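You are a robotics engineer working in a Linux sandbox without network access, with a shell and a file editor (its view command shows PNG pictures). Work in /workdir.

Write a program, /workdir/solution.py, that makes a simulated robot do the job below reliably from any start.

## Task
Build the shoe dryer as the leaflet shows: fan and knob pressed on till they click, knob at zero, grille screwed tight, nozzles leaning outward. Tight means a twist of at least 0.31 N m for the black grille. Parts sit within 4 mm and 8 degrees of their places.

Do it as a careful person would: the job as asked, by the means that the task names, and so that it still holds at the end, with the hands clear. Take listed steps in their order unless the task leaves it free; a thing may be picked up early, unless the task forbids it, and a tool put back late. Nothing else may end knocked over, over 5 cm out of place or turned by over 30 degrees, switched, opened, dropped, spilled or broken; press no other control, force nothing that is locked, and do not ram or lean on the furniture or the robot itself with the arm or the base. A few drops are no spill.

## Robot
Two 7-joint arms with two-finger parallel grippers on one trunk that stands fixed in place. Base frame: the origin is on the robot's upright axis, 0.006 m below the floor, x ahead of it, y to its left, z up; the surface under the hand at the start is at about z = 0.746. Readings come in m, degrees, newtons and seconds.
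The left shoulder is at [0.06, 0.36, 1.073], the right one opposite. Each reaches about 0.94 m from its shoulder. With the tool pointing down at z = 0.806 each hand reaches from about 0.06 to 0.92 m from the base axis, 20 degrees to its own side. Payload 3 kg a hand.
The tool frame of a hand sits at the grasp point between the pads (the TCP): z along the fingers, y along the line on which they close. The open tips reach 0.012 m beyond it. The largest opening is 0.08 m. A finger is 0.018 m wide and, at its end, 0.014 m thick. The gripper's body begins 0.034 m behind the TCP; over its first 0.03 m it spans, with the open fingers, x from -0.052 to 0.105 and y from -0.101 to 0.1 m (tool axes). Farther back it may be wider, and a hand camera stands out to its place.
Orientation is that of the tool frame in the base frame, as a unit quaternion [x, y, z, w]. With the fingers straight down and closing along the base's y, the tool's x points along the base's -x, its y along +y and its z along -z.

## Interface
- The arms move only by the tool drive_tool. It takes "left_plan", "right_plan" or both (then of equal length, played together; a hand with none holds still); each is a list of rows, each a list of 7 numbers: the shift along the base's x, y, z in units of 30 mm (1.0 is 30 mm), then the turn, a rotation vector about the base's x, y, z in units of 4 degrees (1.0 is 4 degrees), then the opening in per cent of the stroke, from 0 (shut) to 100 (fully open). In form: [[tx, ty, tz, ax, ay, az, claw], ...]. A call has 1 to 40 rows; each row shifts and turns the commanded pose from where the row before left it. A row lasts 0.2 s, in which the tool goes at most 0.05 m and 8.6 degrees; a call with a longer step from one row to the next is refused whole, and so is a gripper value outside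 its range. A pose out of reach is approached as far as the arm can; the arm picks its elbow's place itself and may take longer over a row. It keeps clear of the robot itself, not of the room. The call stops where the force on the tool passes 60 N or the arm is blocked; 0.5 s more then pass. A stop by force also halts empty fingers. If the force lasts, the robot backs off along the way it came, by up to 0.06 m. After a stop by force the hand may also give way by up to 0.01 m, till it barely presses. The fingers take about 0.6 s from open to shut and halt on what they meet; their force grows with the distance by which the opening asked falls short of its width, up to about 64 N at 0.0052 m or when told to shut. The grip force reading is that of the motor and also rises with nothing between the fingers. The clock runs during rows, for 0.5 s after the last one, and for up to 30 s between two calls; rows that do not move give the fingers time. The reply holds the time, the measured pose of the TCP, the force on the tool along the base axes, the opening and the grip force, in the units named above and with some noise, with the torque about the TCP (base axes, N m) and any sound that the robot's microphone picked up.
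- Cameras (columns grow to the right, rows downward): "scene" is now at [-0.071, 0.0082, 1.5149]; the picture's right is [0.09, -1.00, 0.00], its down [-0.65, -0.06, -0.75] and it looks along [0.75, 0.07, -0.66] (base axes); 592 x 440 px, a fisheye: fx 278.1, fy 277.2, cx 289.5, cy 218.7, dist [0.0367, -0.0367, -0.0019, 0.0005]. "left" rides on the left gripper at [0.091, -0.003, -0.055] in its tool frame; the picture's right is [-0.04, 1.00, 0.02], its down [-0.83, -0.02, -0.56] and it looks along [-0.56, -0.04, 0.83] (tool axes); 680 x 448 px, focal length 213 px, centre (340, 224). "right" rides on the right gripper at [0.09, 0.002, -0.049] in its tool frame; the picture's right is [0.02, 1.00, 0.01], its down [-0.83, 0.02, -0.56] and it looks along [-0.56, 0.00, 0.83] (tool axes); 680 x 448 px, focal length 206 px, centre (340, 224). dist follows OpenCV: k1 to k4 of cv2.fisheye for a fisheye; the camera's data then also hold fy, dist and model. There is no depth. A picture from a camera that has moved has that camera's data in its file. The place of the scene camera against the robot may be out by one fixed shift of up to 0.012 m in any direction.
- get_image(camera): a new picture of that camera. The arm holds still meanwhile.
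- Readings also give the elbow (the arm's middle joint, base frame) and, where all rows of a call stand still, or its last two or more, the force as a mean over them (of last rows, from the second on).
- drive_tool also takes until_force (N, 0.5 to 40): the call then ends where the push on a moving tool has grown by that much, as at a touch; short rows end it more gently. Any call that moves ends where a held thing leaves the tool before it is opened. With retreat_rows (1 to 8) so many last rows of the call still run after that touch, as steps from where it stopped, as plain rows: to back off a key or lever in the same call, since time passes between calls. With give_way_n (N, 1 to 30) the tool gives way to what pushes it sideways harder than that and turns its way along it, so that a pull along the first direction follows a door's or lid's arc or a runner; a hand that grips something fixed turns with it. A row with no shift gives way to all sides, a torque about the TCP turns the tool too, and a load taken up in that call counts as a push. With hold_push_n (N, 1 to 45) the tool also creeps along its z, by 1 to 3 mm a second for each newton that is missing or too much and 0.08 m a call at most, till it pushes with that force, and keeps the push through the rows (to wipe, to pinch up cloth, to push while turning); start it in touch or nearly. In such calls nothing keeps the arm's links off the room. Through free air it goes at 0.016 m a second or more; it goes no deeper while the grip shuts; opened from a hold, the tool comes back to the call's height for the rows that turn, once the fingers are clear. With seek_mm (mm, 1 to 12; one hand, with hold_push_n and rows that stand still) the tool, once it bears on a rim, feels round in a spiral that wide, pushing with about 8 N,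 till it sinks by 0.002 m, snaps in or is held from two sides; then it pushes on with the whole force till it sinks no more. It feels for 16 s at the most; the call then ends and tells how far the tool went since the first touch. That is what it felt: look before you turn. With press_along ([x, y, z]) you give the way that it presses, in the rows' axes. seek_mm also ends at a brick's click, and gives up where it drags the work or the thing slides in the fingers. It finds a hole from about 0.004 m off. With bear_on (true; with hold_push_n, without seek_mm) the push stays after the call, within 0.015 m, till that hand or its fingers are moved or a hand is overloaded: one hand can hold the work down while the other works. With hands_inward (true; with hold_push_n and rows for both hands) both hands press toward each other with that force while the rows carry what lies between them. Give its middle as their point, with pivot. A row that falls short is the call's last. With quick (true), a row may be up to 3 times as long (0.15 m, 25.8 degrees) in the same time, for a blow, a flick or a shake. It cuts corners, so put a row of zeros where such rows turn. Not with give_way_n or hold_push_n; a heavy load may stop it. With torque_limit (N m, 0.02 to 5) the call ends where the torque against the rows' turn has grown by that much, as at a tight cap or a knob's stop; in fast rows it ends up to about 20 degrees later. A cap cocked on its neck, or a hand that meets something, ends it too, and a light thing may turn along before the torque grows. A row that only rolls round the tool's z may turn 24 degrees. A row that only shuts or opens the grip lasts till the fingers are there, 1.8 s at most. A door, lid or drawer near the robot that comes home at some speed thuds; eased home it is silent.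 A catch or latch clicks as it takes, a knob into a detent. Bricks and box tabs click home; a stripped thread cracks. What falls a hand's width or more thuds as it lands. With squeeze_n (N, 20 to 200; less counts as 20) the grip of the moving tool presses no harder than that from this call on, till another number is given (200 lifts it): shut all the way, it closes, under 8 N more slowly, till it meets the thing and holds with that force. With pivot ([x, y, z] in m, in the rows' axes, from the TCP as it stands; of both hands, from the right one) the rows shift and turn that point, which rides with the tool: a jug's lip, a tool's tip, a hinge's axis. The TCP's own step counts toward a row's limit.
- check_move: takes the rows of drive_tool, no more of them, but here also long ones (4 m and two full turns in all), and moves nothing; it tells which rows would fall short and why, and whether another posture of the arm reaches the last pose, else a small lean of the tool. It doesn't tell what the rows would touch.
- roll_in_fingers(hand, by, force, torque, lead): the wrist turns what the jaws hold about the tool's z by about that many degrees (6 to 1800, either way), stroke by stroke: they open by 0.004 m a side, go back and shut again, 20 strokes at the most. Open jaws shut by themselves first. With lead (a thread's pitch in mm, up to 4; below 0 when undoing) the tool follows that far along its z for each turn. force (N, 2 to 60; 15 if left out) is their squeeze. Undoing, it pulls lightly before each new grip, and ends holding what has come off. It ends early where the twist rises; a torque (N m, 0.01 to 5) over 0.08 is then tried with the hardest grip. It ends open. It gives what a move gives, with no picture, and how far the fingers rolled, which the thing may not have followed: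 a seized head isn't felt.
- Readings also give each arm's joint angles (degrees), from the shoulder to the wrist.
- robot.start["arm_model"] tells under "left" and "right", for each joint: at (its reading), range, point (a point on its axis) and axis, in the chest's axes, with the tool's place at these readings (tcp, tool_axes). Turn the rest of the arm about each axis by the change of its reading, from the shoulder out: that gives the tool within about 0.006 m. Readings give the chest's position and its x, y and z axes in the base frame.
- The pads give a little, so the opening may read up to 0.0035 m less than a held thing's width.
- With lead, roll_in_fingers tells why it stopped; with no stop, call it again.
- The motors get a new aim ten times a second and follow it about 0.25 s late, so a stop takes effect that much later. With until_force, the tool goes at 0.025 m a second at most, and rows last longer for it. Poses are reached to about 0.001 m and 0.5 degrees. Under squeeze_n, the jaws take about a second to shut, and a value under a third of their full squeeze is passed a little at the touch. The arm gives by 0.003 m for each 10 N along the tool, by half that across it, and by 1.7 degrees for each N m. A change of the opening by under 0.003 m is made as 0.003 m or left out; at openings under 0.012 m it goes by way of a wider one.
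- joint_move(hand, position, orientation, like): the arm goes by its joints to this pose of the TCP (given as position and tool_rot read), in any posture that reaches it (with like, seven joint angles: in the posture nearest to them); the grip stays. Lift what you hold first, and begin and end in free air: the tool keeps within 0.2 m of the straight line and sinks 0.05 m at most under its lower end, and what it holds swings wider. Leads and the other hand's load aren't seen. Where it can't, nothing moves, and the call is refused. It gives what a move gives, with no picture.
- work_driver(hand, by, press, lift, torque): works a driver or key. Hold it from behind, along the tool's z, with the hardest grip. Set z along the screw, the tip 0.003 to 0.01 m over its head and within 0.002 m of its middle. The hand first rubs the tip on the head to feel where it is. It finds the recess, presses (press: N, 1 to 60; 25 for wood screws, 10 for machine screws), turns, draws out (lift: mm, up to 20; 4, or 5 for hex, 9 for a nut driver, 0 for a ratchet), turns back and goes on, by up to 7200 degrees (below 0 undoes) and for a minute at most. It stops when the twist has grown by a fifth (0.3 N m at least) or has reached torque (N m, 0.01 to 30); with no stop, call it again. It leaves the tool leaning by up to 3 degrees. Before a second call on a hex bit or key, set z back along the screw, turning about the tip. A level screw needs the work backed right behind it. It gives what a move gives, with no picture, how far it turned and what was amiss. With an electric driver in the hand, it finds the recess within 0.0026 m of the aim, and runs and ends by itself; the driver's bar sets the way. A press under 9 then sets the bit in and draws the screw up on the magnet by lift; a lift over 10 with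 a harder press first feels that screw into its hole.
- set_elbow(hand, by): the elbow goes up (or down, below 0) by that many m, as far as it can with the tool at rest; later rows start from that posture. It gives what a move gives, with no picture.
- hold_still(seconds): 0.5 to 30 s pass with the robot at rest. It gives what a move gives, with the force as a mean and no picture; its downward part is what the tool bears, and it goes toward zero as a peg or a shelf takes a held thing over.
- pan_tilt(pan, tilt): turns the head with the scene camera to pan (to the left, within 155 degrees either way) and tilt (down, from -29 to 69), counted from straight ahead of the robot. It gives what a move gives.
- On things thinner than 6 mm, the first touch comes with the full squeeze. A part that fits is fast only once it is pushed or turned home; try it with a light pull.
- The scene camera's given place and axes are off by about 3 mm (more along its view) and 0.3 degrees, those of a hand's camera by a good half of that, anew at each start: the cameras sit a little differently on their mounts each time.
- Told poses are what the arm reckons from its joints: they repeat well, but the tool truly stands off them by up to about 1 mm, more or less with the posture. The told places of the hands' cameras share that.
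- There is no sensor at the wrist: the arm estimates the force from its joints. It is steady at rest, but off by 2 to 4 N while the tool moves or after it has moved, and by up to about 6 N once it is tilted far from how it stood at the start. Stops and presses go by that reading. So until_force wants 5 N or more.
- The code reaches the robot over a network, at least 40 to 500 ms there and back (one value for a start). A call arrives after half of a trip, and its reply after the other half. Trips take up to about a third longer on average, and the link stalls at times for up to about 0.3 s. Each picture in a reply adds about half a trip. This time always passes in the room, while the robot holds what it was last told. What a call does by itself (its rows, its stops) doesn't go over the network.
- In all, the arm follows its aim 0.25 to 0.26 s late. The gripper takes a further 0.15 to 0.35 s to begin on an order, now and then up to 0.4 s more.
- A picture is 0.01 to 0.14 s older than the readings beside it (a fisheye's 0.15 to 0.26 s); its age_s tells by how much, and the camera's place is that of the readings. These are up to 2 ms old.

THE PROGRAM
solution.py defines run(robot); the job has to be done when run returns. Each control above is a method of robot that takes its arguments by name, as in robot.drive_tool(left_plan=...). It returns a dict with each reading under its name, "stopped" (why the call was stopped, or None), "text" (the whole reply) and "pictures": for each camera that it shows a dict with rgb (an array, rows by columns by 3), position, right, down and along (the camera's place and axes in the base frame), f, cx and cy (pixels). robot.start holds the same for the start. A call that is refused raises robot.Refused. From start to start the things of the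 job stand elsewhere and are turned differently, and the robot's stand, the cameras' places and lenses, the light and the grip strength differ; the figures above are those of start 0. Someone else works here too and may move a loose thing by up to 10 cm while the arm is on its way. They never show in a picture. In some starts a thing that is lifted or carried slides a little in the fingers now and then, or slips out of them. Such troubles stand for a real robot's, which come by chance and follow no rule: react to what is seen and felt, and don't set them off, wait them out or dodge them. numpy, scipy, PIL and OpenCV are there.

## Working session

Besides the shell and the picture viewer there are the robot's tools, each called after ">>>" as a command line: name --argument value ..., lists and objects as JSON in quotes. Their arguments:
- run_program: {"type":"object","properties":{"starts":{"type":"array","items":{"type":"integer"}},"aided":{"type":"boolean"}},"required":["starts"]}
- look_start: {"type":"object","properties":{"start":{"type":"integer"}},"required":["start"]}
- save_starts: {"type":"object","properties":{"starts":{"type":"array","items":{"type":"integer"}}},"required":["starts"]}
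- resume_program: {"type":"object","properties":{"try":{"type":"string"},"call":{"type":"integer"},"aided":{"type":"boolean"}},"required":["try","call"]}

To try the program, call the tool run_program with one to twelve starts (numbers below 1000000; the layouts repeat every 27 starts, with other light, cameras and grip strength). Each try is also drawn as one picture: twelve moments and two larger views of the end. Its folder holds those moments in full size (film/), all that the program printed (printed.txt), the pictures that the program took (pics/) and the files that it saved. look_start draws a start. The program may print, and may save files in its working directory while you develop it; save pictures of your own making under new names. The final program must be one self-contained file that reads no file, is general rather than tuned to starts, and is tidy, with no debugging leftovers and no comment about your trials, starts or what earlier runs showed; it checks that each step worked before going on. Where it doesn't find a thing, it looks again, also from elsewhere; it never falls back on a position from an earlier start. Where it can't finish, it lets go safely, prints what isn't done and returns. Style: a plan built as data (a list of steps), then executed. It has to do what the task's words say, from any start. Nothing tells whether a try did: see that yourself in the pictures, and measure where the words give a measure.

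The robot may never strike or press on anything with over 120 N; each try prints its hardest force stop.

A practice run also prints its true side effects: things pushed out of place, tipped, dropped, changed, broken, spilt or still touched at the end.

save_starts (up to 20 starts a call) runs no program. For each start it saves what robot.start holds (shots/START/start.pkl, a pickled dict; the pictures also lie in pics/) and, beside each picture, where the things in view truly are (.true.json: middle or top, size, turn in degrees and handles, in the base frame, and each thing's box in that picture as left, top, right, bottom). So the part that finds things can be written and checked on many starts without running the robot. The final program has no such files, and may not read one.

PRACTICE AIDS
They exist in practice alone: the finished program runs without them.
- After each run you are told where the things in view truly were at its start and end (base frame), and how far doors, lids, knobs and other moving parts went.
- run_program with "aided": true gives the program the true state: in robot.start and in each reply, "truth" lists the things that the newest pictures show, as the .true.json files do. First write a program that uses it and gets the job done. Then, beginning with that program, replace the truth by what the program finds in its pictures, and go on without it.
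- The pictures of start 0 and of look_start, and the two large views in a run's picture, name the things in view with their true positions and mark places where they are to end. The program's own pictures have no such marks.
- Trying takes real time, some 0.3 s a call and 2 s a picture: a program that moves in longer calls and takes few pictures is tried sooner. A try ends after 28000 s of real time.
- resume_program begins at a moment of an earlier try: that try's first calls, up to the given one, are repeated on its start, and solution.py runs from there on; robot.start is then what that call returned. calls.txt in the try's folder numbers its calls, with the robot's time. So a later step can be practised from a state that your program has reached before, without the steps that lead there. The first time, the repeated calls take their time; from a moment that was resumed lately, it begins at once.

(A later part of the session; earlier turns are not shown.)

>>> run_program --starts '[81,82,83,84,85,86,87,88,89,90,104,105]'

```text
start 81: the program ran to its end; ended at 882 s after 544 calls; force stops 0; side effects: none; picture: runs/049_start81/film.png
truly, at the start (base frame, m): shoe dryer base middle [0.605, 0.126, 0.786], turned -1.0 degrees; short black duct middle [0.718, -0.31, 0.793], turned -126.0 degrees; teal nozzle middle [0.831, 0.438, 0.804], turned 87.0 degrees; short black duct middle [0.732, -0.187, 0.793], turned -42.0 degrees; teal nozzle middle [0.753, 0.442, 0.804], turned 87.0 degrees; long white duct middle [0.794, -0.222, 0.822], turned -140.0 degrees; teal nozzle middle [0.825, 0.323, 0.804], turned -93.0 degrees; long white duct middle [0.724, -0.1, 0.822], turned 145.0 degrees; teal nozzle middle [0.748, 0.327, 0.804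], turned -93.0 degrees; yellow charcoal cartridge middle [0.754, -0.117, 0.778], turned -77.0 degrees; yellow charcoal cartridge middle [0.546, -0.256, 0.778], turned -95.0 degrees; blue filter middle [0.564, 0.471, 0.761], turned 45.0 degrees; white fan wheel middle [0.585, -0.151, 0.767], turned -95.0 degrees; black grille middle [0.513, 0.366, 0.767], turned 63.0 degrees; orange timer knob middle [0.685, 0.492, 0.762], turned 46.0 degrees; nozzle board middle [0.704, 0.386, 0.755], turned -93.0 degrees
truly, at the end (base frame, m): shoe dryer base middle [0.603, 0.125, 0.786], turned 0.0 degrees; short black duct middle [0.687, 0.051, 0.843], turned -179.0 degrees; teal nozzle middle [0.7, 0.05, 0.913], turned 1.0 degrees; short black duct middle [0.519, 0.051, 0.843], turned 0.0 degrees; teal nozzle middle [0.507, 0.2, 0.972], turned 180.0 degrees; long white duct middle [0.52, 0.2, 0.873], turned 179.0 degrees; teal nozzle middle [0.506, 0.05, 0.913], turned 180.0 degrees; long white duct middle [0.688, 0.199, 0.873], turned 0.0 degrees; teal nozzle middle [0.701, 0.199, 0.972], turned 0.0 degrees; yellow charcoal cartridge middle [0.687, 0.124, 0.796], turned 19.0 degrees; yellow charcoal cartridge middle [0.519, 0.125, 0.796], turned -69.0 degrees; blue filter middle [0.604, 0.125, 0.812], turned 22.0 degrees; black grille middle [0.603, 0.125, 0.821], turned -62.0 degrees; orange timer knob middle [0.603, 0.044, 0.813], turned -1.0 degrees
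[544] The shoe dryer is built.
[544] time 881.8 cpu 138

start 82: the program ran to its end; ended at 1464 s after 814 calls; force stops 0; side effects: none; picture: runs/049_start82/film.png
truly, at the start (base frame, m): shoe dryer base middle [0.712, 0.096, 0.776], turned -96.0 degrees; short black duct middle [0.751, -0.176, 0.783], turned 138.0 degrees; teal nozzle middle [0.893, 0.447, 0.795], turned 79.0 degrees; short black duct middle [0.726, -0.101, 0.783], turned 34.0 degrees; teal nozzle middle [0.824, 0.502, 0.794], turned 38.0 degrees; long white duct middle [0.806, -0.097, 0.811], turned -168.0 degrees; teal nozzle middle [0.845, 0.313, 0.794], turned 151.0 degrees; long white duct middle [0.76, -0.309, 0.803], turned 166.0 degrees; teal nozzle middle [0.754, 0.371, 0.794], turned 102.0 degrees; yellow charcoal cartridge middle [0.84, -0.288, 0.762], turned -135.0 degrees; yellow charcoal cartridge middle [0.587, -0.238, 0.769], turned -96.0 degrees; blue filter middle [0.634, 0.498, 0.754], turned 166.0 degrees; white fan wheel middle [0.625, -0.139, 0.758], turned -96.0 degrees; black grille middle [0.614, 0.368, 0.762], turned -109.0 degrees; orange timer knob middle [0.723, 0.437, 0.755], turned 87.0 degrees; duct board middle [0.695, -0.184, 0.748], turned -96.0 degrees
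truly, at the end (base frame, m): shoe dryer base middle [0.709, 0.093, 0.776], turned -96.0 degrees; short black duct middle [0.647, 0.179, 0.831], turned 83.0 degrees; teal nozzle middle [0.649, 0.191, 0.897], turned 81.0 degrees; short black duct middle [0.631, 0.021, 0.831], turned 84.0 degrees; teal nozzle middle [0.629, 0.008, 0.897], turned -96.0 degrees; long white duct middle [0.787, 0.164, 0.859], turned 84.0 degrees; teal nozzle middle [0.788, 0.176, 0.953], turned 84.0 degrees; long white duct middle [0.77, 0.006, 0.859], turned -96.0 degrees; teal nozzle middle [0.769, -0.006, 0.953], turned -96.0 degrees; yellow charcoal cartridge middle [0.7, 0.013, 0.786], turned 129.0 degrees; yellow charcoal cartridge middle [0.717, 0.171, 0.786], turned 78.0 degrees; blue filter middle [0.708, 0.092, 0.801], turned 127.0 degrees; black grille middle [0.709, 0.093, 0.81], turned 94.0 degrees; orange timer knob middle [0.632, 0.101, 0.802], turned -97.0 degrees
[297] first cartridge: the cartridge is not where it was
[705] second low nozzle: the part is not yet off its peg
[814] The shoe dryer is built.
[814] time 1463.6 cpu 158

start 83: the program ran to its end; ended at 1259 s after 892 calls; force stops 0; side effects: none; picture: runs/049_start83/film.png
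truly, at the start (base frame, m): shoe dryer base middle [0.743, 0.021, 0.781], turned -101.0 degrees; short black duct middle [0.825, -0.319, 0.787], turned 129.0 degrees; teal nozzle middle [0.953, 0.312, 0.798], turned 67.0 degrees; short black duct middle [0.717, -0.292, 0.787], turned -156.0 degrees; teal nozzle middle [0.882, 0.368, 0.798], turned 163.0 degrees; long white duct middle [0.818, -0.206, 0.815], turned 110.0 degrees; teal nozzle middle [0.909, 0.21, 0.798], turned -113.0 degrees; long white duct middle [0.776, -0.375, 0.815], turned -160.0 degrees; teal nozzle middle [0.84, 0.239, 0.798], turned -114.0 degrees; yellow charcoal cartridge middle [0.778, -0.308, 0.773], turned -41.0 degrees; yellow charcoal cartridge middle [0.597, -0.319, 0.773], turned -102.0 degrees; blue filter middle [0.76, 0.409, 0.757], turned 70.0 degrees; white fan wheel middle [0.646, -0.225, 0.763], turned -102.0 degrees; black grille middle [0.658, 0.233, 0.763], turned -139.0 degrees; orange timer knob middle [0.798, 0.281, 0.758], turned 140.0 degrees; duct board middle [0.711, -0.277, 0.752], turned -102.0 degrees
truly, at the end (base frame, m): shoe dryer base middle [0.704, 0.026, 0.781], turned -103.0 degrees; short black duct middle [0.653, 0.119, 0.835], turned 77.0 degrees; teal nozzle middle [0.656, 0.131, 0.902], turned 77.0 degrees; short black duct middle [0.617, -0.035, 0.835], turned -104.0 degrees; teal nozzle middle [0.794, 0.099, 0.957], turned 78.0 degrees; long white duct middle [0.755, -0.068, 0.863], turned -103.0 degrees; teal nozzle middle [0.752, -0.08, 0.957], turned -104.0 degrees; long white duct middle [0.791, 0.087, 0.863], turned 77.0 degrees; teal nozzle middle [0.614, -0.048, 0.902], turned -104.0 degrees; yellow charcoal cartridge middle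 [0.686, -0.051, 0.79], turned -105.0 degrees; yellow charcoal cartridge middle [0.722, 0.104, 0.79], turned -130.0 degrees; blue filter middle [0.705, 0.026, 0.805], turned 47.0 degrees; black grille middle [0.704, 0.026, 0.814], turned 109.0 degrees; orange timer knob middle [0.629, 0.044, 0.806], turned -103.0 degrees
[554] second high nozzle: the part is not in its seat
[581] second high nozzle: the fingers did not close on the part
[614] second high nozzle: the fingers did not close on the part
[892] The shoe dryer is built.
[892] time 1259.4 cpu 182

start 84: the program ran to its end; ended at 1261 s after 937 calls; force stops 0; side effects: none; picture: runs/049_start84/film.png
truly, at the start (base frame, m): shoe dryer base middle [0.67, 0.129, 0.776], turned -93.0 degrees; short black duct middle [0.672, -0.064, 0.782], turned 129.0 degrees; teal nozzle middle [0.793, 0.456, 0.793], turned -76.0 degrees; short black duct middle [0.769, -0.146, 0.782], turned -62.0 degrees; teal nozzle middle [0.727, 0.498, 0.793], turned 146.0 degrees; long white duct middle [0.816, -0.277, 0.803], turned 150.0 degrees; teal nozzle middle [0.796, 0.303, 0.793], turned -25.0 degrees; long white duct middle [0.797, -0.074, 0.811], turned -62.0 degrees; teal nozzle middle [0.72, 0.338, 0.793], turned -97.0 degrees; yellow charcoal cartridge middle [0.663, -0.117, 0.768], turned 157.0 degrees; yellow charcoal cartridge middle [0.53, -0.177, 0.768], turned -103.0 degrees; blue filter middle [0.531, 0.511, 0.749], turned -96.0 degrees; white fan wheel middle [0.581, -0.082, 0.757], turned -103.0 degrees; black grille middle [0.566, 0.359, 0.761], turned -150.0 degrees; orange timer knob middle [0.638, 0.503, 0.753], turned 98.0 degrees; duct board middle [0.646, -0.136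, 0.747], turned -103.0 degrees
truly, at the end (base frame, m): shoe dryer base middle [0.669, 0.128, 0.776], turned -93.0 degrees; short black duct middle [0.593, 0.052, 0.831], turned 87.0 degrees; teal nozzle middle [0.735, 0.03, 0.955], turned -93.0 degrees; short black duct middle [0.603, 0.212, 0.831], turned -93.0 degrees; teal nozzle middle [0.746, 0.218, 0.955], turned 88.0 degrees; long white duct middle [0.736, 0.043, 0.859], turned -93.0 degrees; teal nozzle middle [0.593, 0.038, 0.898], turned -92.0 degrees; long white duct middle [0.745, 0.205, 0.859], turned -93.0 degrees; teal nozzle middle [0.604, 0.225, 0.898], turned 87.0 degrees; yellow charcoal cartridge middle [0.665, 0.048, 0.785], turned -170.0 degrees; yellow charcoal cartridge middle [0.674, 0.208, 0.785], turned 30.0 degrees; blue filter middle [0.669, 0.128, 0.801], turned -120.0 degrees; black grille middle [0.669, 0.128, 0.81], turned 144.0 degrees; orange timer knob middle [0.591, 0.132, 0.802], turned -90.0 degrees
[52] fan: the pictures do not agree on the base
[110] fan: the pictures do not agree on the base
[168] fan: the pictures do not agree on the base
[226] fan: the pictures do not agree on the base
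[285] fan: the pictures do not agree on the base
[344] fan: the pictures do not agree on the base
[937] The shoe dryer is built.
[937] time 1260.9 cpu 155

start 85: the program ran to its end; ended at 1132 s after 745 calls; force stops 0; side effects: none; picture: runs/049_start85/film.png
truly, at the start (base frame, m): shoe dryer base middle [0.75, -0.088, 0.773], turned -104.0 degrees; short black duct middle [0.824, -0.321, 0.78], turned 104.0 degrees; teal nozzle middle [0.935, 0.242, 0.791], turned 82.0 degrees; short black duct middle [0.695, -0.412, 0.78], turned -112.0 degrees; teal nozzle middle [0.862, 0.251, 0.791], turned 82.0 degrees; long white duct middle [0.768, -0.391, 0.808], turned 6.0 degrees; teal nozzle middle [0.921, 0.134, 0.791], turned -98.0 degrees; long white duct middle [0.768, -0.287, 0.808], turned -55.0 degrees; teal nozzle middle [0.798, 0.154, 0.791], turned 124.0 degrees; yellow charcoal cartridge middle [0.646, -0.489, 0.746], turned 161.0 degrees; yellow charcoal cartridge middle [0.559, -0.381, 0.765], turned -109.0 degrees; blue filter middle [0.722, 0.333, 0.749], turned -60.0 degrees; white fan wheel middle [0.62, -0.29, 0.754], turned -109.0 degrees; black grille middle [0.661, 0.116, 0.755], turned 56.0 degrees; orange timer knob middle [0.804, 0.221, 0.75], turned -94.0 degrees; duct board middle [0.68, -0.352, 0.743], turned -109.0 degrees
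truly, at the end (base frame, m): shoe dryer base middle [0.695, -0.067, 0.773], turned -96.0 degrees; short black duct middle [0.614, -0.142, 0.83], turned -95.0 degrees; teal nozzle middle [0.632, 0.035, 0.898], turned 84.0 degrees; short black duct middle [0.631, 0.022, 0.83], turned -96.0 degrees; teal nozzle middle [0.613, -0.155, 0.898], turned -96.0 degrees; long white duct middle [0.775, 0.007, 0.858], turned 84.0 degrees; teal nozzle middle [0.777, 0.02, 0.956], turned 85.0 degrees; long white duct middle [0.759, -0.157, 0.858], turned 84.0 degrees; teal nozzle middle [0.758, -0.169, 0.956], turned -96.0 degrees; yellow charcoal cartridge middle [0.686, -0.15, 0.783], turned -96.0 degrees; yellow charcoal cartridge middle [0.703, 0.015, 0.783], turned -28.0 degrees; blue filter middle [0.696, -0.067, 0.798], turned -102.0 degrees; black grille middle [0.695, -0.067, 0.808], turned 83.0 degrees; orange timer knob middle [0.616, -0.059, 0.799], turned -92.0 degrees
[745] The shoe dryer is built.
[745] time 1132.2 cpu 150

start 86: the program ran to its end; ended at 1511 s after 856 calls; force stops 0; side effects: none; picture: runs/049_start86/film.png
truly, at the start (base frame, m): shoe dryer base middle [0.736, 0.021, 0.781], turned -77.0 degrees; short black duct middle [0.834, -0.142, 0.788], turned -127.0 degrees; teal nozzle middle [0.767, 0.47, 0.8], turned 72.0 degrees; short black duct middle [0.844, -0.418, 0.754], turned 18.0 degrees; teal nozzle middle [0.667, 0.414, 0.8], turned 13.0 degrees; long white duct middle [0.871, -0.263, 0.818], turned -120.0 degrees; teal nozzle middle [0.77, 0.355, 0.8], turned -41.0 degrees; long white duct middle [0.934, -0.326, 0.818], turned 19.0 degrees; teal nozzle middle [0.683, 0.269, 0.8], turned -66.0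 degrees; yellow charcoal cartridge middle [0.941, -0.192, 0.773], turned 120.0 degrees; yellow charcoal cartridge middle [0.72, -0.342, 0.773], turned -77.0 degrees; blue filter middle [0.536, 0.347, 0.756], turned 114.0 degrees; white fan wheel middle [0.724, -0.229, 0.762], turned -77.0 degrees; black grille middle [0.594, 0.2, 0.765], turned 173.0 degrees; orange timer knob middle [0.603, 0.415, 0.757], turned -13.0 degrees; nozzle board middle [0.672, 0.324, 0.75], turned -68.0 degrees
truly, at the end (base frame, m): shoe dryer base middle [0.679, -0.004, 0.781], turned -76.0 degrees; short black duct middle [0.627, -0.104, 0.84], turned 104.0 degrees; teal nozzle middle [0.729, 0.111, 0.971], turned 104.0 degrees; short black duct middle [0.585, 0.061, 0.84], turned -76.0 degrees; teal nozzle middle [0.631, -0.118, 0.911], turned -76.0 degrees; long white duct middle [0.732, 0.098, 0.87], turned 104.0 degrees; teal nozzle middle [0.582, 0.074, 0.911], turned 104.0 degrees; long white duct middle [0.773, -0.068, 0.87], turned 104.0 degrees; teal nozzle middle [0.776, -0.082, 0.971], turned -77.0 degrees; yellow charcoal cartridge middle [0.7, -0.086, 0.791], turned -27.0 degrees; yellow charcoal cartridge middle [0.658, 0.079, 0.791], turned -2.0 degrees; blue filter middle [0.68, -0.003, 0.808], turned 81.0 degrees; black grille middle [0.679, -0.004, 0.817], turned 148.0 degrees; orange timer knob middle [0.599, -0.024, 0.809], turned -76.0 degrees
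[300] knob: the knob is turned another way than it seemed
[320] knob: the knob is turned another way than it seemed
[621] first short duct: the short duct is not where it was
[856] The shoe dryer is built.
[856] time 1511.2 cpu 185

start 87: the program ran to its end; ended at 976 s after 633 calls; force stops 0; side effects: none; picture: runs/049_start87/film.png
truly, at the start (base frame, m): shoe dryer base middle [0.735, 0.123, 0.789], turned -93.0 degrees; short black duct middle [0.735, -0.129, 0.795], turned 76.0 degrees; teal nozzle middle [0.863, 0.474, 0.806], turned 99.0 degrees; short black duct middle [0.749, -0.196, 0.795], turned 0.0 degrees; teal nozzle middle [0.798, 0.509, 0.806], turned 35.0 degrees; long white duct middle [0.837, -0.206, 0.824], turned 15.0 degrees; teal nozzle middle [0.88, 0.37, 0.806], turned -81.0 degrees; long white duct middle [0.783, -0.105, 0.824], turned -109.0 degrees; teal nozzle middle [0.776, 0.337, 0.806], turned 84.0 degrees; yellow charcoal cartridge middle [0.748, -0.283, 0.781], turned 51.0 degrees; yellow charcoal cartridge middle [0.609, -0.247, 0.781], turned -96.0 degrees; blue filter middle [0.647, 0.469, 0.764], turned -140.0 degrees; white fan wheel middle [0.649, -0.146, 0.77], turned -96.0 degrees; black grille middle [0.637, 0.332, 0.773], turned -36.0 degrees; orange timer knob middle [0.741, 0.422, 0.765], turned 116.0 degrees; duct board middle [0.72, -0.192, 0.759], turned -96.0 degrees
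truly, at the end (base frame, m): shoe dryer base middle [0.735, 0.122, 0.789], turned -93.0 degrees; short black duct middle [0.657, 0.045, 0.845], turned 86.0 degrees; teal nozzle middle [0.669, 0.222, 0.913], turned 85.0 degrees; short black duct middle [0.667, 0.209, 0.845], turned -95.0 degrees; teal nozzle middle [0.657, 0.032, 0.913], turned -93.0 degrees; long white duct middle [0.802, 0.036, 0.873], turned 86.0 degrees; teal nozzle middle [0.801, 0.023, 0.97], turned -95.0 degrees; long white duct middle [0.811, 0.2, 0.873], turned -93.0 degrees; teal nozzle middle [0.812, 0.213, 0.97], turned 87.0 degrees; yellow charcoal cartridge middle [0.73, 0.041, 0.798], turned 74.0 degrees; yellow charcoal cartridge middle [0.739, 0.205, 0.798], turned -159.0 degrees; blue filter middle [0.735, 0.123, 0.814], turned -173.0 degrees; black grille middle [0.735, 0.122, 0.823], turned -8.0 degrees; orange timer knob middle [0.656, 0.127, 0.815], turned -91.0 degrees
[271] first cartridge: the part has left the fingers
[633] The shoe dryer is built.
[633] time 976.2 cpu 122

start 88: the program ran to its end; ended at 1198 s after 750 calls; force stops 0; side effects: none; picture: runs/049_start88/film.png
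truly, at the start (base frame, m): shoe dryer base middle [0.72, 0.126, 0.781], turned -91.0 degrees; short black duct middle [0.799, -0.099, 0.788], turned -37.0 degrees; teal nozzle middle [0.836, 0.488, 0.799], turned 69.0 degrees; short black duct middle [0.833, -0.28, 0.788], turned -52.0 degrees; teal nozzle middle [0.74, 0.487, 0.799], turned -127.0 degrees; long white duct middle [0.903, -0.079, 0.816], turned 132.0 degrees; teal nozzle middle [0.839, 0.331, 0.799], turned -91.0 degrees; long white duct middle [0.847, -0.194, 0.816], turned -92.0 degrees; teal nozzle middle [0.737, 0.343, 0.799], turned 2.0 degrees; yellow charcoal cartridge middle [0.93, -0.305, 0.754], turned 7.0 degrees; yellow charcoal cartridge middle [0.702, -0.262, 0.773], turned -84.0 degrees; blue filter middle [0.603, 0.446, 0.757], turned 150.0 degrees; white fan wheel middle [0.719, -0.154, 0.762], turned -84.0 degrees; black grille middle [0.622, 0.327, 0.766], turned 59.0 degrees; orange timer knob middle [0.689, 0.392, 0.758], turned -180.0 degrees; nozzle board middle [0.716, 0.388, 0.752], turned -91.0 degrees
truly, at the end (base frame, m): shoe dryer base middle [0.717, 0.125, 0.781], turned -90.0 degrees; short black duct middle [0.644, 0.208, 0.837], turned -90.0 degrees; teal nozzle middle [0.789, 0.029, 0.963], turned -90.0 degrees; short black duct middle [0.643, 0.043, 0.837], turned -90.0 degrees; teal nozzle middle [0.79, 0.22, 0.963], turned 90.0 degrees; long white duct middle [0.789, 0.043, 0.866], turned 90.0 degrees; teal nozzle middle [0.644, 0.221, 0.906], turned 91.0 degrees; long white duct middle [0.79, 0.207, 0.866], turned 90.0 degrees; teal nozzle middle [0.643, 0.03, 0.906], turned -89.0 degrees; yellow charcoal cartridge middle [0.716, 0.043, 0.791],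 turned -102.0 degrees; yellow charcoal cartridge middle [0.717, 0.208, 0.791], turned -91.0 degrees; blue filter middle [0.717, 0.125, 0.806], turned 124.0 degrees; black grille middle [0.717, 0.125, 0.816], turned -80.0 degrees; orange timer knob middle [0.637, 0.125, 0.807], turned -95.0 degrees
[750] The shoe dryer is built.
[750] time 1198.4 cpu 140

start 89: the program ran to its end; ended at 786 s after 569 calls; force stops 0; side effects: none; picture: runs/049_start89/film.png
truly, at the start (base frame, m): shoe dryer base middle [0.688, 0.001, 0.775], turned -81.0 degrees; short black duct middle [0.868, -0.18, 0.782], turned -121.0 degrees; teal nozzle middle [0.78, 0.444, 0.785], turned 109.0 degrees; short black duct middle [0.823, -0.231, 0.782], turned -178.0 degrees; teal nozzle middle [0.658, 0.372, 0.792], turned 117.0 degrees; long white duct middle [0.856, -0.344, 0.81], turned 149.0 degrees; teal nozzle middle [0.776, 0.313, 0.792], turned -63.0 degrees; long white duct middle [0.865, -0.271, 0.81], turned 90.0 degrees; teal nozzle middle [0.681, 0.259, 0.792], turned 152.0 degrees; yellow charcoal cartridge middle [0.788, -0.4, 0.749], turned 10.0 degrees; yellow charcoal cartridge middle [0.644, -0.335, 0.768], turned -83.0 degrees; blue filter middle [0.547, 0.366, 0.751], turned 103.0 degrees; white fan wheel middle [0.659, -0.229, 0.757], turned -83.0 degrees; black grille middle [0.582, 0.2, 0.76], turned 112.0 degrees; orange timer knob middle [0.58, 0.275, 0.752], turned 160.0 degrees; nozzle board middle [0.641, 0.303, 0.746], turned -63.0 degrees
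truly, at the end (base frame, m): shoe dryer base middle [0.688, 0.002, 0.775], turned -81.0 degrees; short black duct middle [0.629, -0.088, 0.83], turned -82.0 degrees; teal nozzle middle [0.604, 0.083, 0.897], turned 99.0 degrees; short black duct middle [0.606, 0.07, 0.83], turned 99.0 degrees; teal nozzle middle [0.744, 0.104, 0.953], turned 99.0 degrees; long white duct middle [0.746, 0.092, 0.858], turned 99.0 degrees; teal nozzle middle [0.631, -0.101, 0.897], turned -82.0 degrees; long white duct middle [0.77, -0.067, 0.858], turned 99.0 degrees; teal nozzle middle [0.771, -0.08, 0.953], turned -81.0 degrees; yellow charcoal cartridge middle [0.7, -0.078, 0.785], turned 27.0 degrees; yellow charcoal cartridge middle [0.676, 0.081, 0.785], turned -2.0 degrees; blue filter middle [0.687, 0.002, 0.8], turned 78.0 degrees; black grille middle [0.688, 0.002, 0.809], turned -98.0 degrees; orange timer knob middle [0.611, -0.01, 0.801], turned -80.0 degrees
[569] The shoe dryer is built.
[569] time 785.5 cpu 95

start 90: the program ran to its end; ended at 858 s after 556 calls; force stops 0; side effects: none; picture: runs/049_start90/film.png
truly, at the start (base frame, m): shoe dryer base middle [0.632, 0.213, 0.788], turned 1.0 degrees; short black duct middle [0.766, 0.022, 0.795], turned -43.0 degrees; teal nozzle middle [0.759, 0.549, 0.806], turned 100.0 degrees; short black duct middle [0.683, -0.237, 0.763], turned 166.0 degrees; teal nozzle middle [0.671, 0.666, 0.771], turned 95.0 degrees; long white duct middle [0.792, -0.073, 0.823], turned 154.0 degrees; teal nozzle middle [0.777, 0.448, 0.806], turned -80.0 degrees; long white duct middle [0.703, -0.083, 0.823], turned 108.0 degrees; teal nozzle middle [0.709, 0.436, 0.806], turned -80.0 degrees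; yellow charcoal cartridge middle [0.634, -0.14, 0.781], turned -92.0 degrees; yellow charcoal cartridge middle [0.572, -0.137, 0.781], turned -92.0 degrees; blue filter middle [0.502, 0.514, 0.763], turned 26.0 degrees; white fan wheel middle [0.605, -0.034, 0.77], turned -92.0 degrees; black grille middle [0.616, 0.403, 0.774], turned -152.0 degrees; orange timer knob middle [0.614, 0.514, 0.765], turned 45.0 degrees; duct board middle [0.679, -0.075, 0.759], turned -92.0 degrees
truly, at the end (base frame, m): shoe dryer base middle [0.632, 0.213, 0.788], turned 1.0 degrees; short black duct middle [0.552, 0.139, 0.844], turned 1.0 degrees; teal nozzle middle [0.725, 0.287, 0.969], turned 2.0 degrees; short black duct middle [0.715, 0.143, 0.844], turned 1.0 degrees; teal nozzle middle [0.535, 0.283, 0.969], turned -177.0 degrees; long white duct middle [0.712, 0.287, 0.873], turned 1.0 degrees; teal nozzle middle [0.539, 0.139, 0.912], turned -179.0 degrees; long white duct middle [0.548, 0.283, 0.873], turned -179.0 degrees; teal nozzle middle [0.727, 0.143, 0.912], turned 2.0 degrees; yellow charcoal cartridge middle [0.713, 0.215, 0.798], turned -102.0 degrees; yellow charcoal cartridge middle [0.55, 0.212, 0.798], turned -107.0 degrees; blue filter middle [0.632, 0.213, 0.813], turned 2.0 degrees; black grille middle [0.632, 0.213, 0.823], turned 116.0 degrees; orange timer knob middle [0.634, 0.135, 0.815], turned 2.0 degrees
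[556] The shoe dryer is built.
[556] time 857.8 cpu 129

start 104: the program ran to its end; ended at 1581 s after 997 calls; force stops 1, the hardest at 60 N; side effects: none; picture: runs/049_start104/film.png
truly, at the start (base frame, m): shoe dryer base middle [0.659, 0.297, 0.79], turned -80.0 degrees; short black duct middle [0.709, 0.101, 0.796], turned -86.0 degrees; teal nozzle middle [0.749, 0.654, 0.807], turned 99.0 degrees; short black duct middle [0.729, -0.013, 0.796], turned 108.0 degrees; teal nozzle middle [0.618, 0.697, 0.807], turned -105.0 degrees; long white duct middle [0.891, -0.164, 0.763], turned -180.0 degrees; teal nozzle middle [0.769, 0.506, 0.807], turned 91.0 degrees; long white duct middle [0.798, -0.167, 0.768], turned -169.0 degrees; teal nozzle middle [0.693, 0.533, 0.807], turned -83.0 degrees; yellow charcoal cartridge middle [0.817, -0.112, 0.762], turned -177.0 degrees; yellow charcoal cartridge middle [0.625, -0.064, 0.782], turned -80.0 degrees; blue filter middle [0.46, 0.675, 0.761], turned -116.0 degrees; white fan wheel middle [0.635, 0.048, 0.77], turned -80.0 degrees; black grille middle [0.49, 0.494, 0.771], turned -6.0 degrees; orange timer knob middle [0.648, 0.582, 0.765], turned -179.0 degrees; duct board middle [0.719, 0.023, 0.759], turned -80.0 degrees
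truly, at the end (base frame, m): shoe dryer base middle [0.659, 0.297, 0.79], turned -79.0 degrees; short black duct middle [0.601, 0.2, 0.848], turned -80.0 degrees; teal nozzle middle [0.604, 0.187, 0.918], turned -80.0 degrees; short black duct middle [0.57, 0.366, 0.848], turned 101.0 degrees; teal nozzle middle [0.75, 0.213, 0.977], turned -79.0 degrees; long white duct middle [0.748, 0.227, 0.877], turned 100.0 degrees; teal nozzle middle [0.714, 0.406, 0.977], turned 102.0 degrees; long white duct middle [0.717, 0.393, 0.877], turned -79.0 degrees; teal nozzle middle [0.568, 0.379, 0.918], turned 101.0 degrees; yellow charcoal cartridge middle [0.674, 0.213, 0.8], turned -146.0 degrees; yellow charcoal cartridge middle [0.643, 0.38, 0.799], turned -140.0 degrees; blue filter middle [0.659, 0.297, 0.816], turned -130.0 degrees; black grille middle [0.659, 0.297, 0.825], turned 28.0 degrees; orange timer knob middle [0.578, 0.282, 0.817], turned -80.0 degrees
[499] first long duct: the part does not go in
[538] first long duct: the part has left the fingers
[654] second long duct: the part has left the fingers
[796] second high nozzle: the part has left the fingers
[997] The shoe dryer is built.
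[997] time 1580.8 cpu 206

start 105: the program ran to its end; ended at 890 s after 548 calls; force stops 1, the hardest at 60 N; side effects: none; picture: runs/049_start105/film.png
truly, at the start (base frame, m): shoe dryer base middle [0.665, 0.306, 0.789], turned -79.0 degrees; short black duct middle [0.743, 0.052, 0.796], turned 69.0 degrees; teal nozzle middle [0.718, 0.708, 0.808], turned 178.0 degrees; short black duct middle [0.717, 0.134, 0.796], turned 175.0 degrees; teal nozzle middle [0.642, 0.65, 0.808], turned 100.0 degrees; long white duct middle [0.947, 0.252, 0.763], turned -172.0 degrees; teal nozzle middle [0.733, 0.552, 0.808], turned -80.0 degrees; long white duct middle [0.828, 0.058, 0.825], turned -166.0 degrees; teal nozzle middle [0.67, 0.524, 0.808], turned 89.0 degrees; yellow charcoal cartridge middle [0.867, -0.032, 0.781], turned -8.0 degrees; yellow charcoal cartridge middle [0.628, -0.045, 0.781], turned -81.0 degrees; blue filter middle [0.507, 0.683, 0.765], turned 7.0 degrees; white fan wheel middle [0.64, 0.065, 0.77], turned -81.0 degrees; black grille middle [0.517, 0.495, 0.774], turned 115.0 degrees; orange timer knob middle [0.575, 0.584, 0.766], turned -164.0 degrees; duct board middle [0.722, 0.039, 0.759], turned -81.0 degrees
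truly, at the end (base frame, m): shoe dryer base middle [0.665, 0.304, 0.789], turned -79.0 degrees; short black duct middle [0.743, 0.052, 0.796], turned 69.0 degrees; teal nozzle middle [0.718, 0.708, 0.808], turned 178.0 degrees; short black duct middle [0.717, 0.134, 0.796], turned 175.0 degrees; teal nozzle middle [0.642, 0.65, 0.808], turned 100.0 degrees; long white duct middle [0.947, 0.252, 0.763], turned -172.0 degrees; teal nozzle middle [0.733, 0.552, 0.808], turned -80.0 degrees; long white duct middle [0.721, 0.4, 0.875], turned 101.0 degrees; teal nozzle middle [0.67, 0.524, 0.808], turned 89.0 degrees; yellow charcoal cartridge middle [0.681, 0.222, 0.799], turned 58.0 degrees; yellow charcoal cartridge middle [0.65, 0.386, 0.799], turned -102.0 degrees; blue filter middle [0.664, 0.305, 0.815], turned -31.0 degrees; black grille middle [0.665, 0.304, 0.824], turned 161.0 degrees; orange timer knob middle [0.586, 0.289, 0.816], turned -78.0 degrees; nozzle board middle [0.609, 0.587, 0.76], turned -80.0 degrees
[357] second long duct: no hand can bring the part to its seat
[371] second long duct: no hand can bring the part to its seat
[389] second long duct: no hand can bring the part to its seat
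[406] second long duct: no hand can bring the part to its seat
[423] second long duct: no hand can bring the part to its seat
[440] second long duct: no hand can bring the part to its seat
[456] second long duct: no hand can bring the part to its seat
[473] second long duct: no hand can bring the part to its seat
[491] second long duct: no hand can bring the part to its seat
[507] second long duct: no hand can bring the part to its seat
[525] second long duct: no hand can bring the part to its seat
[542] second long duct: no hand can bring the part to its seat
[548] Not done: second long duct, first high nozzle, second high nozzle, first short duct, second short duct, first low nozzle, second low nozzle
[548] time 889.9 cpu 221
```

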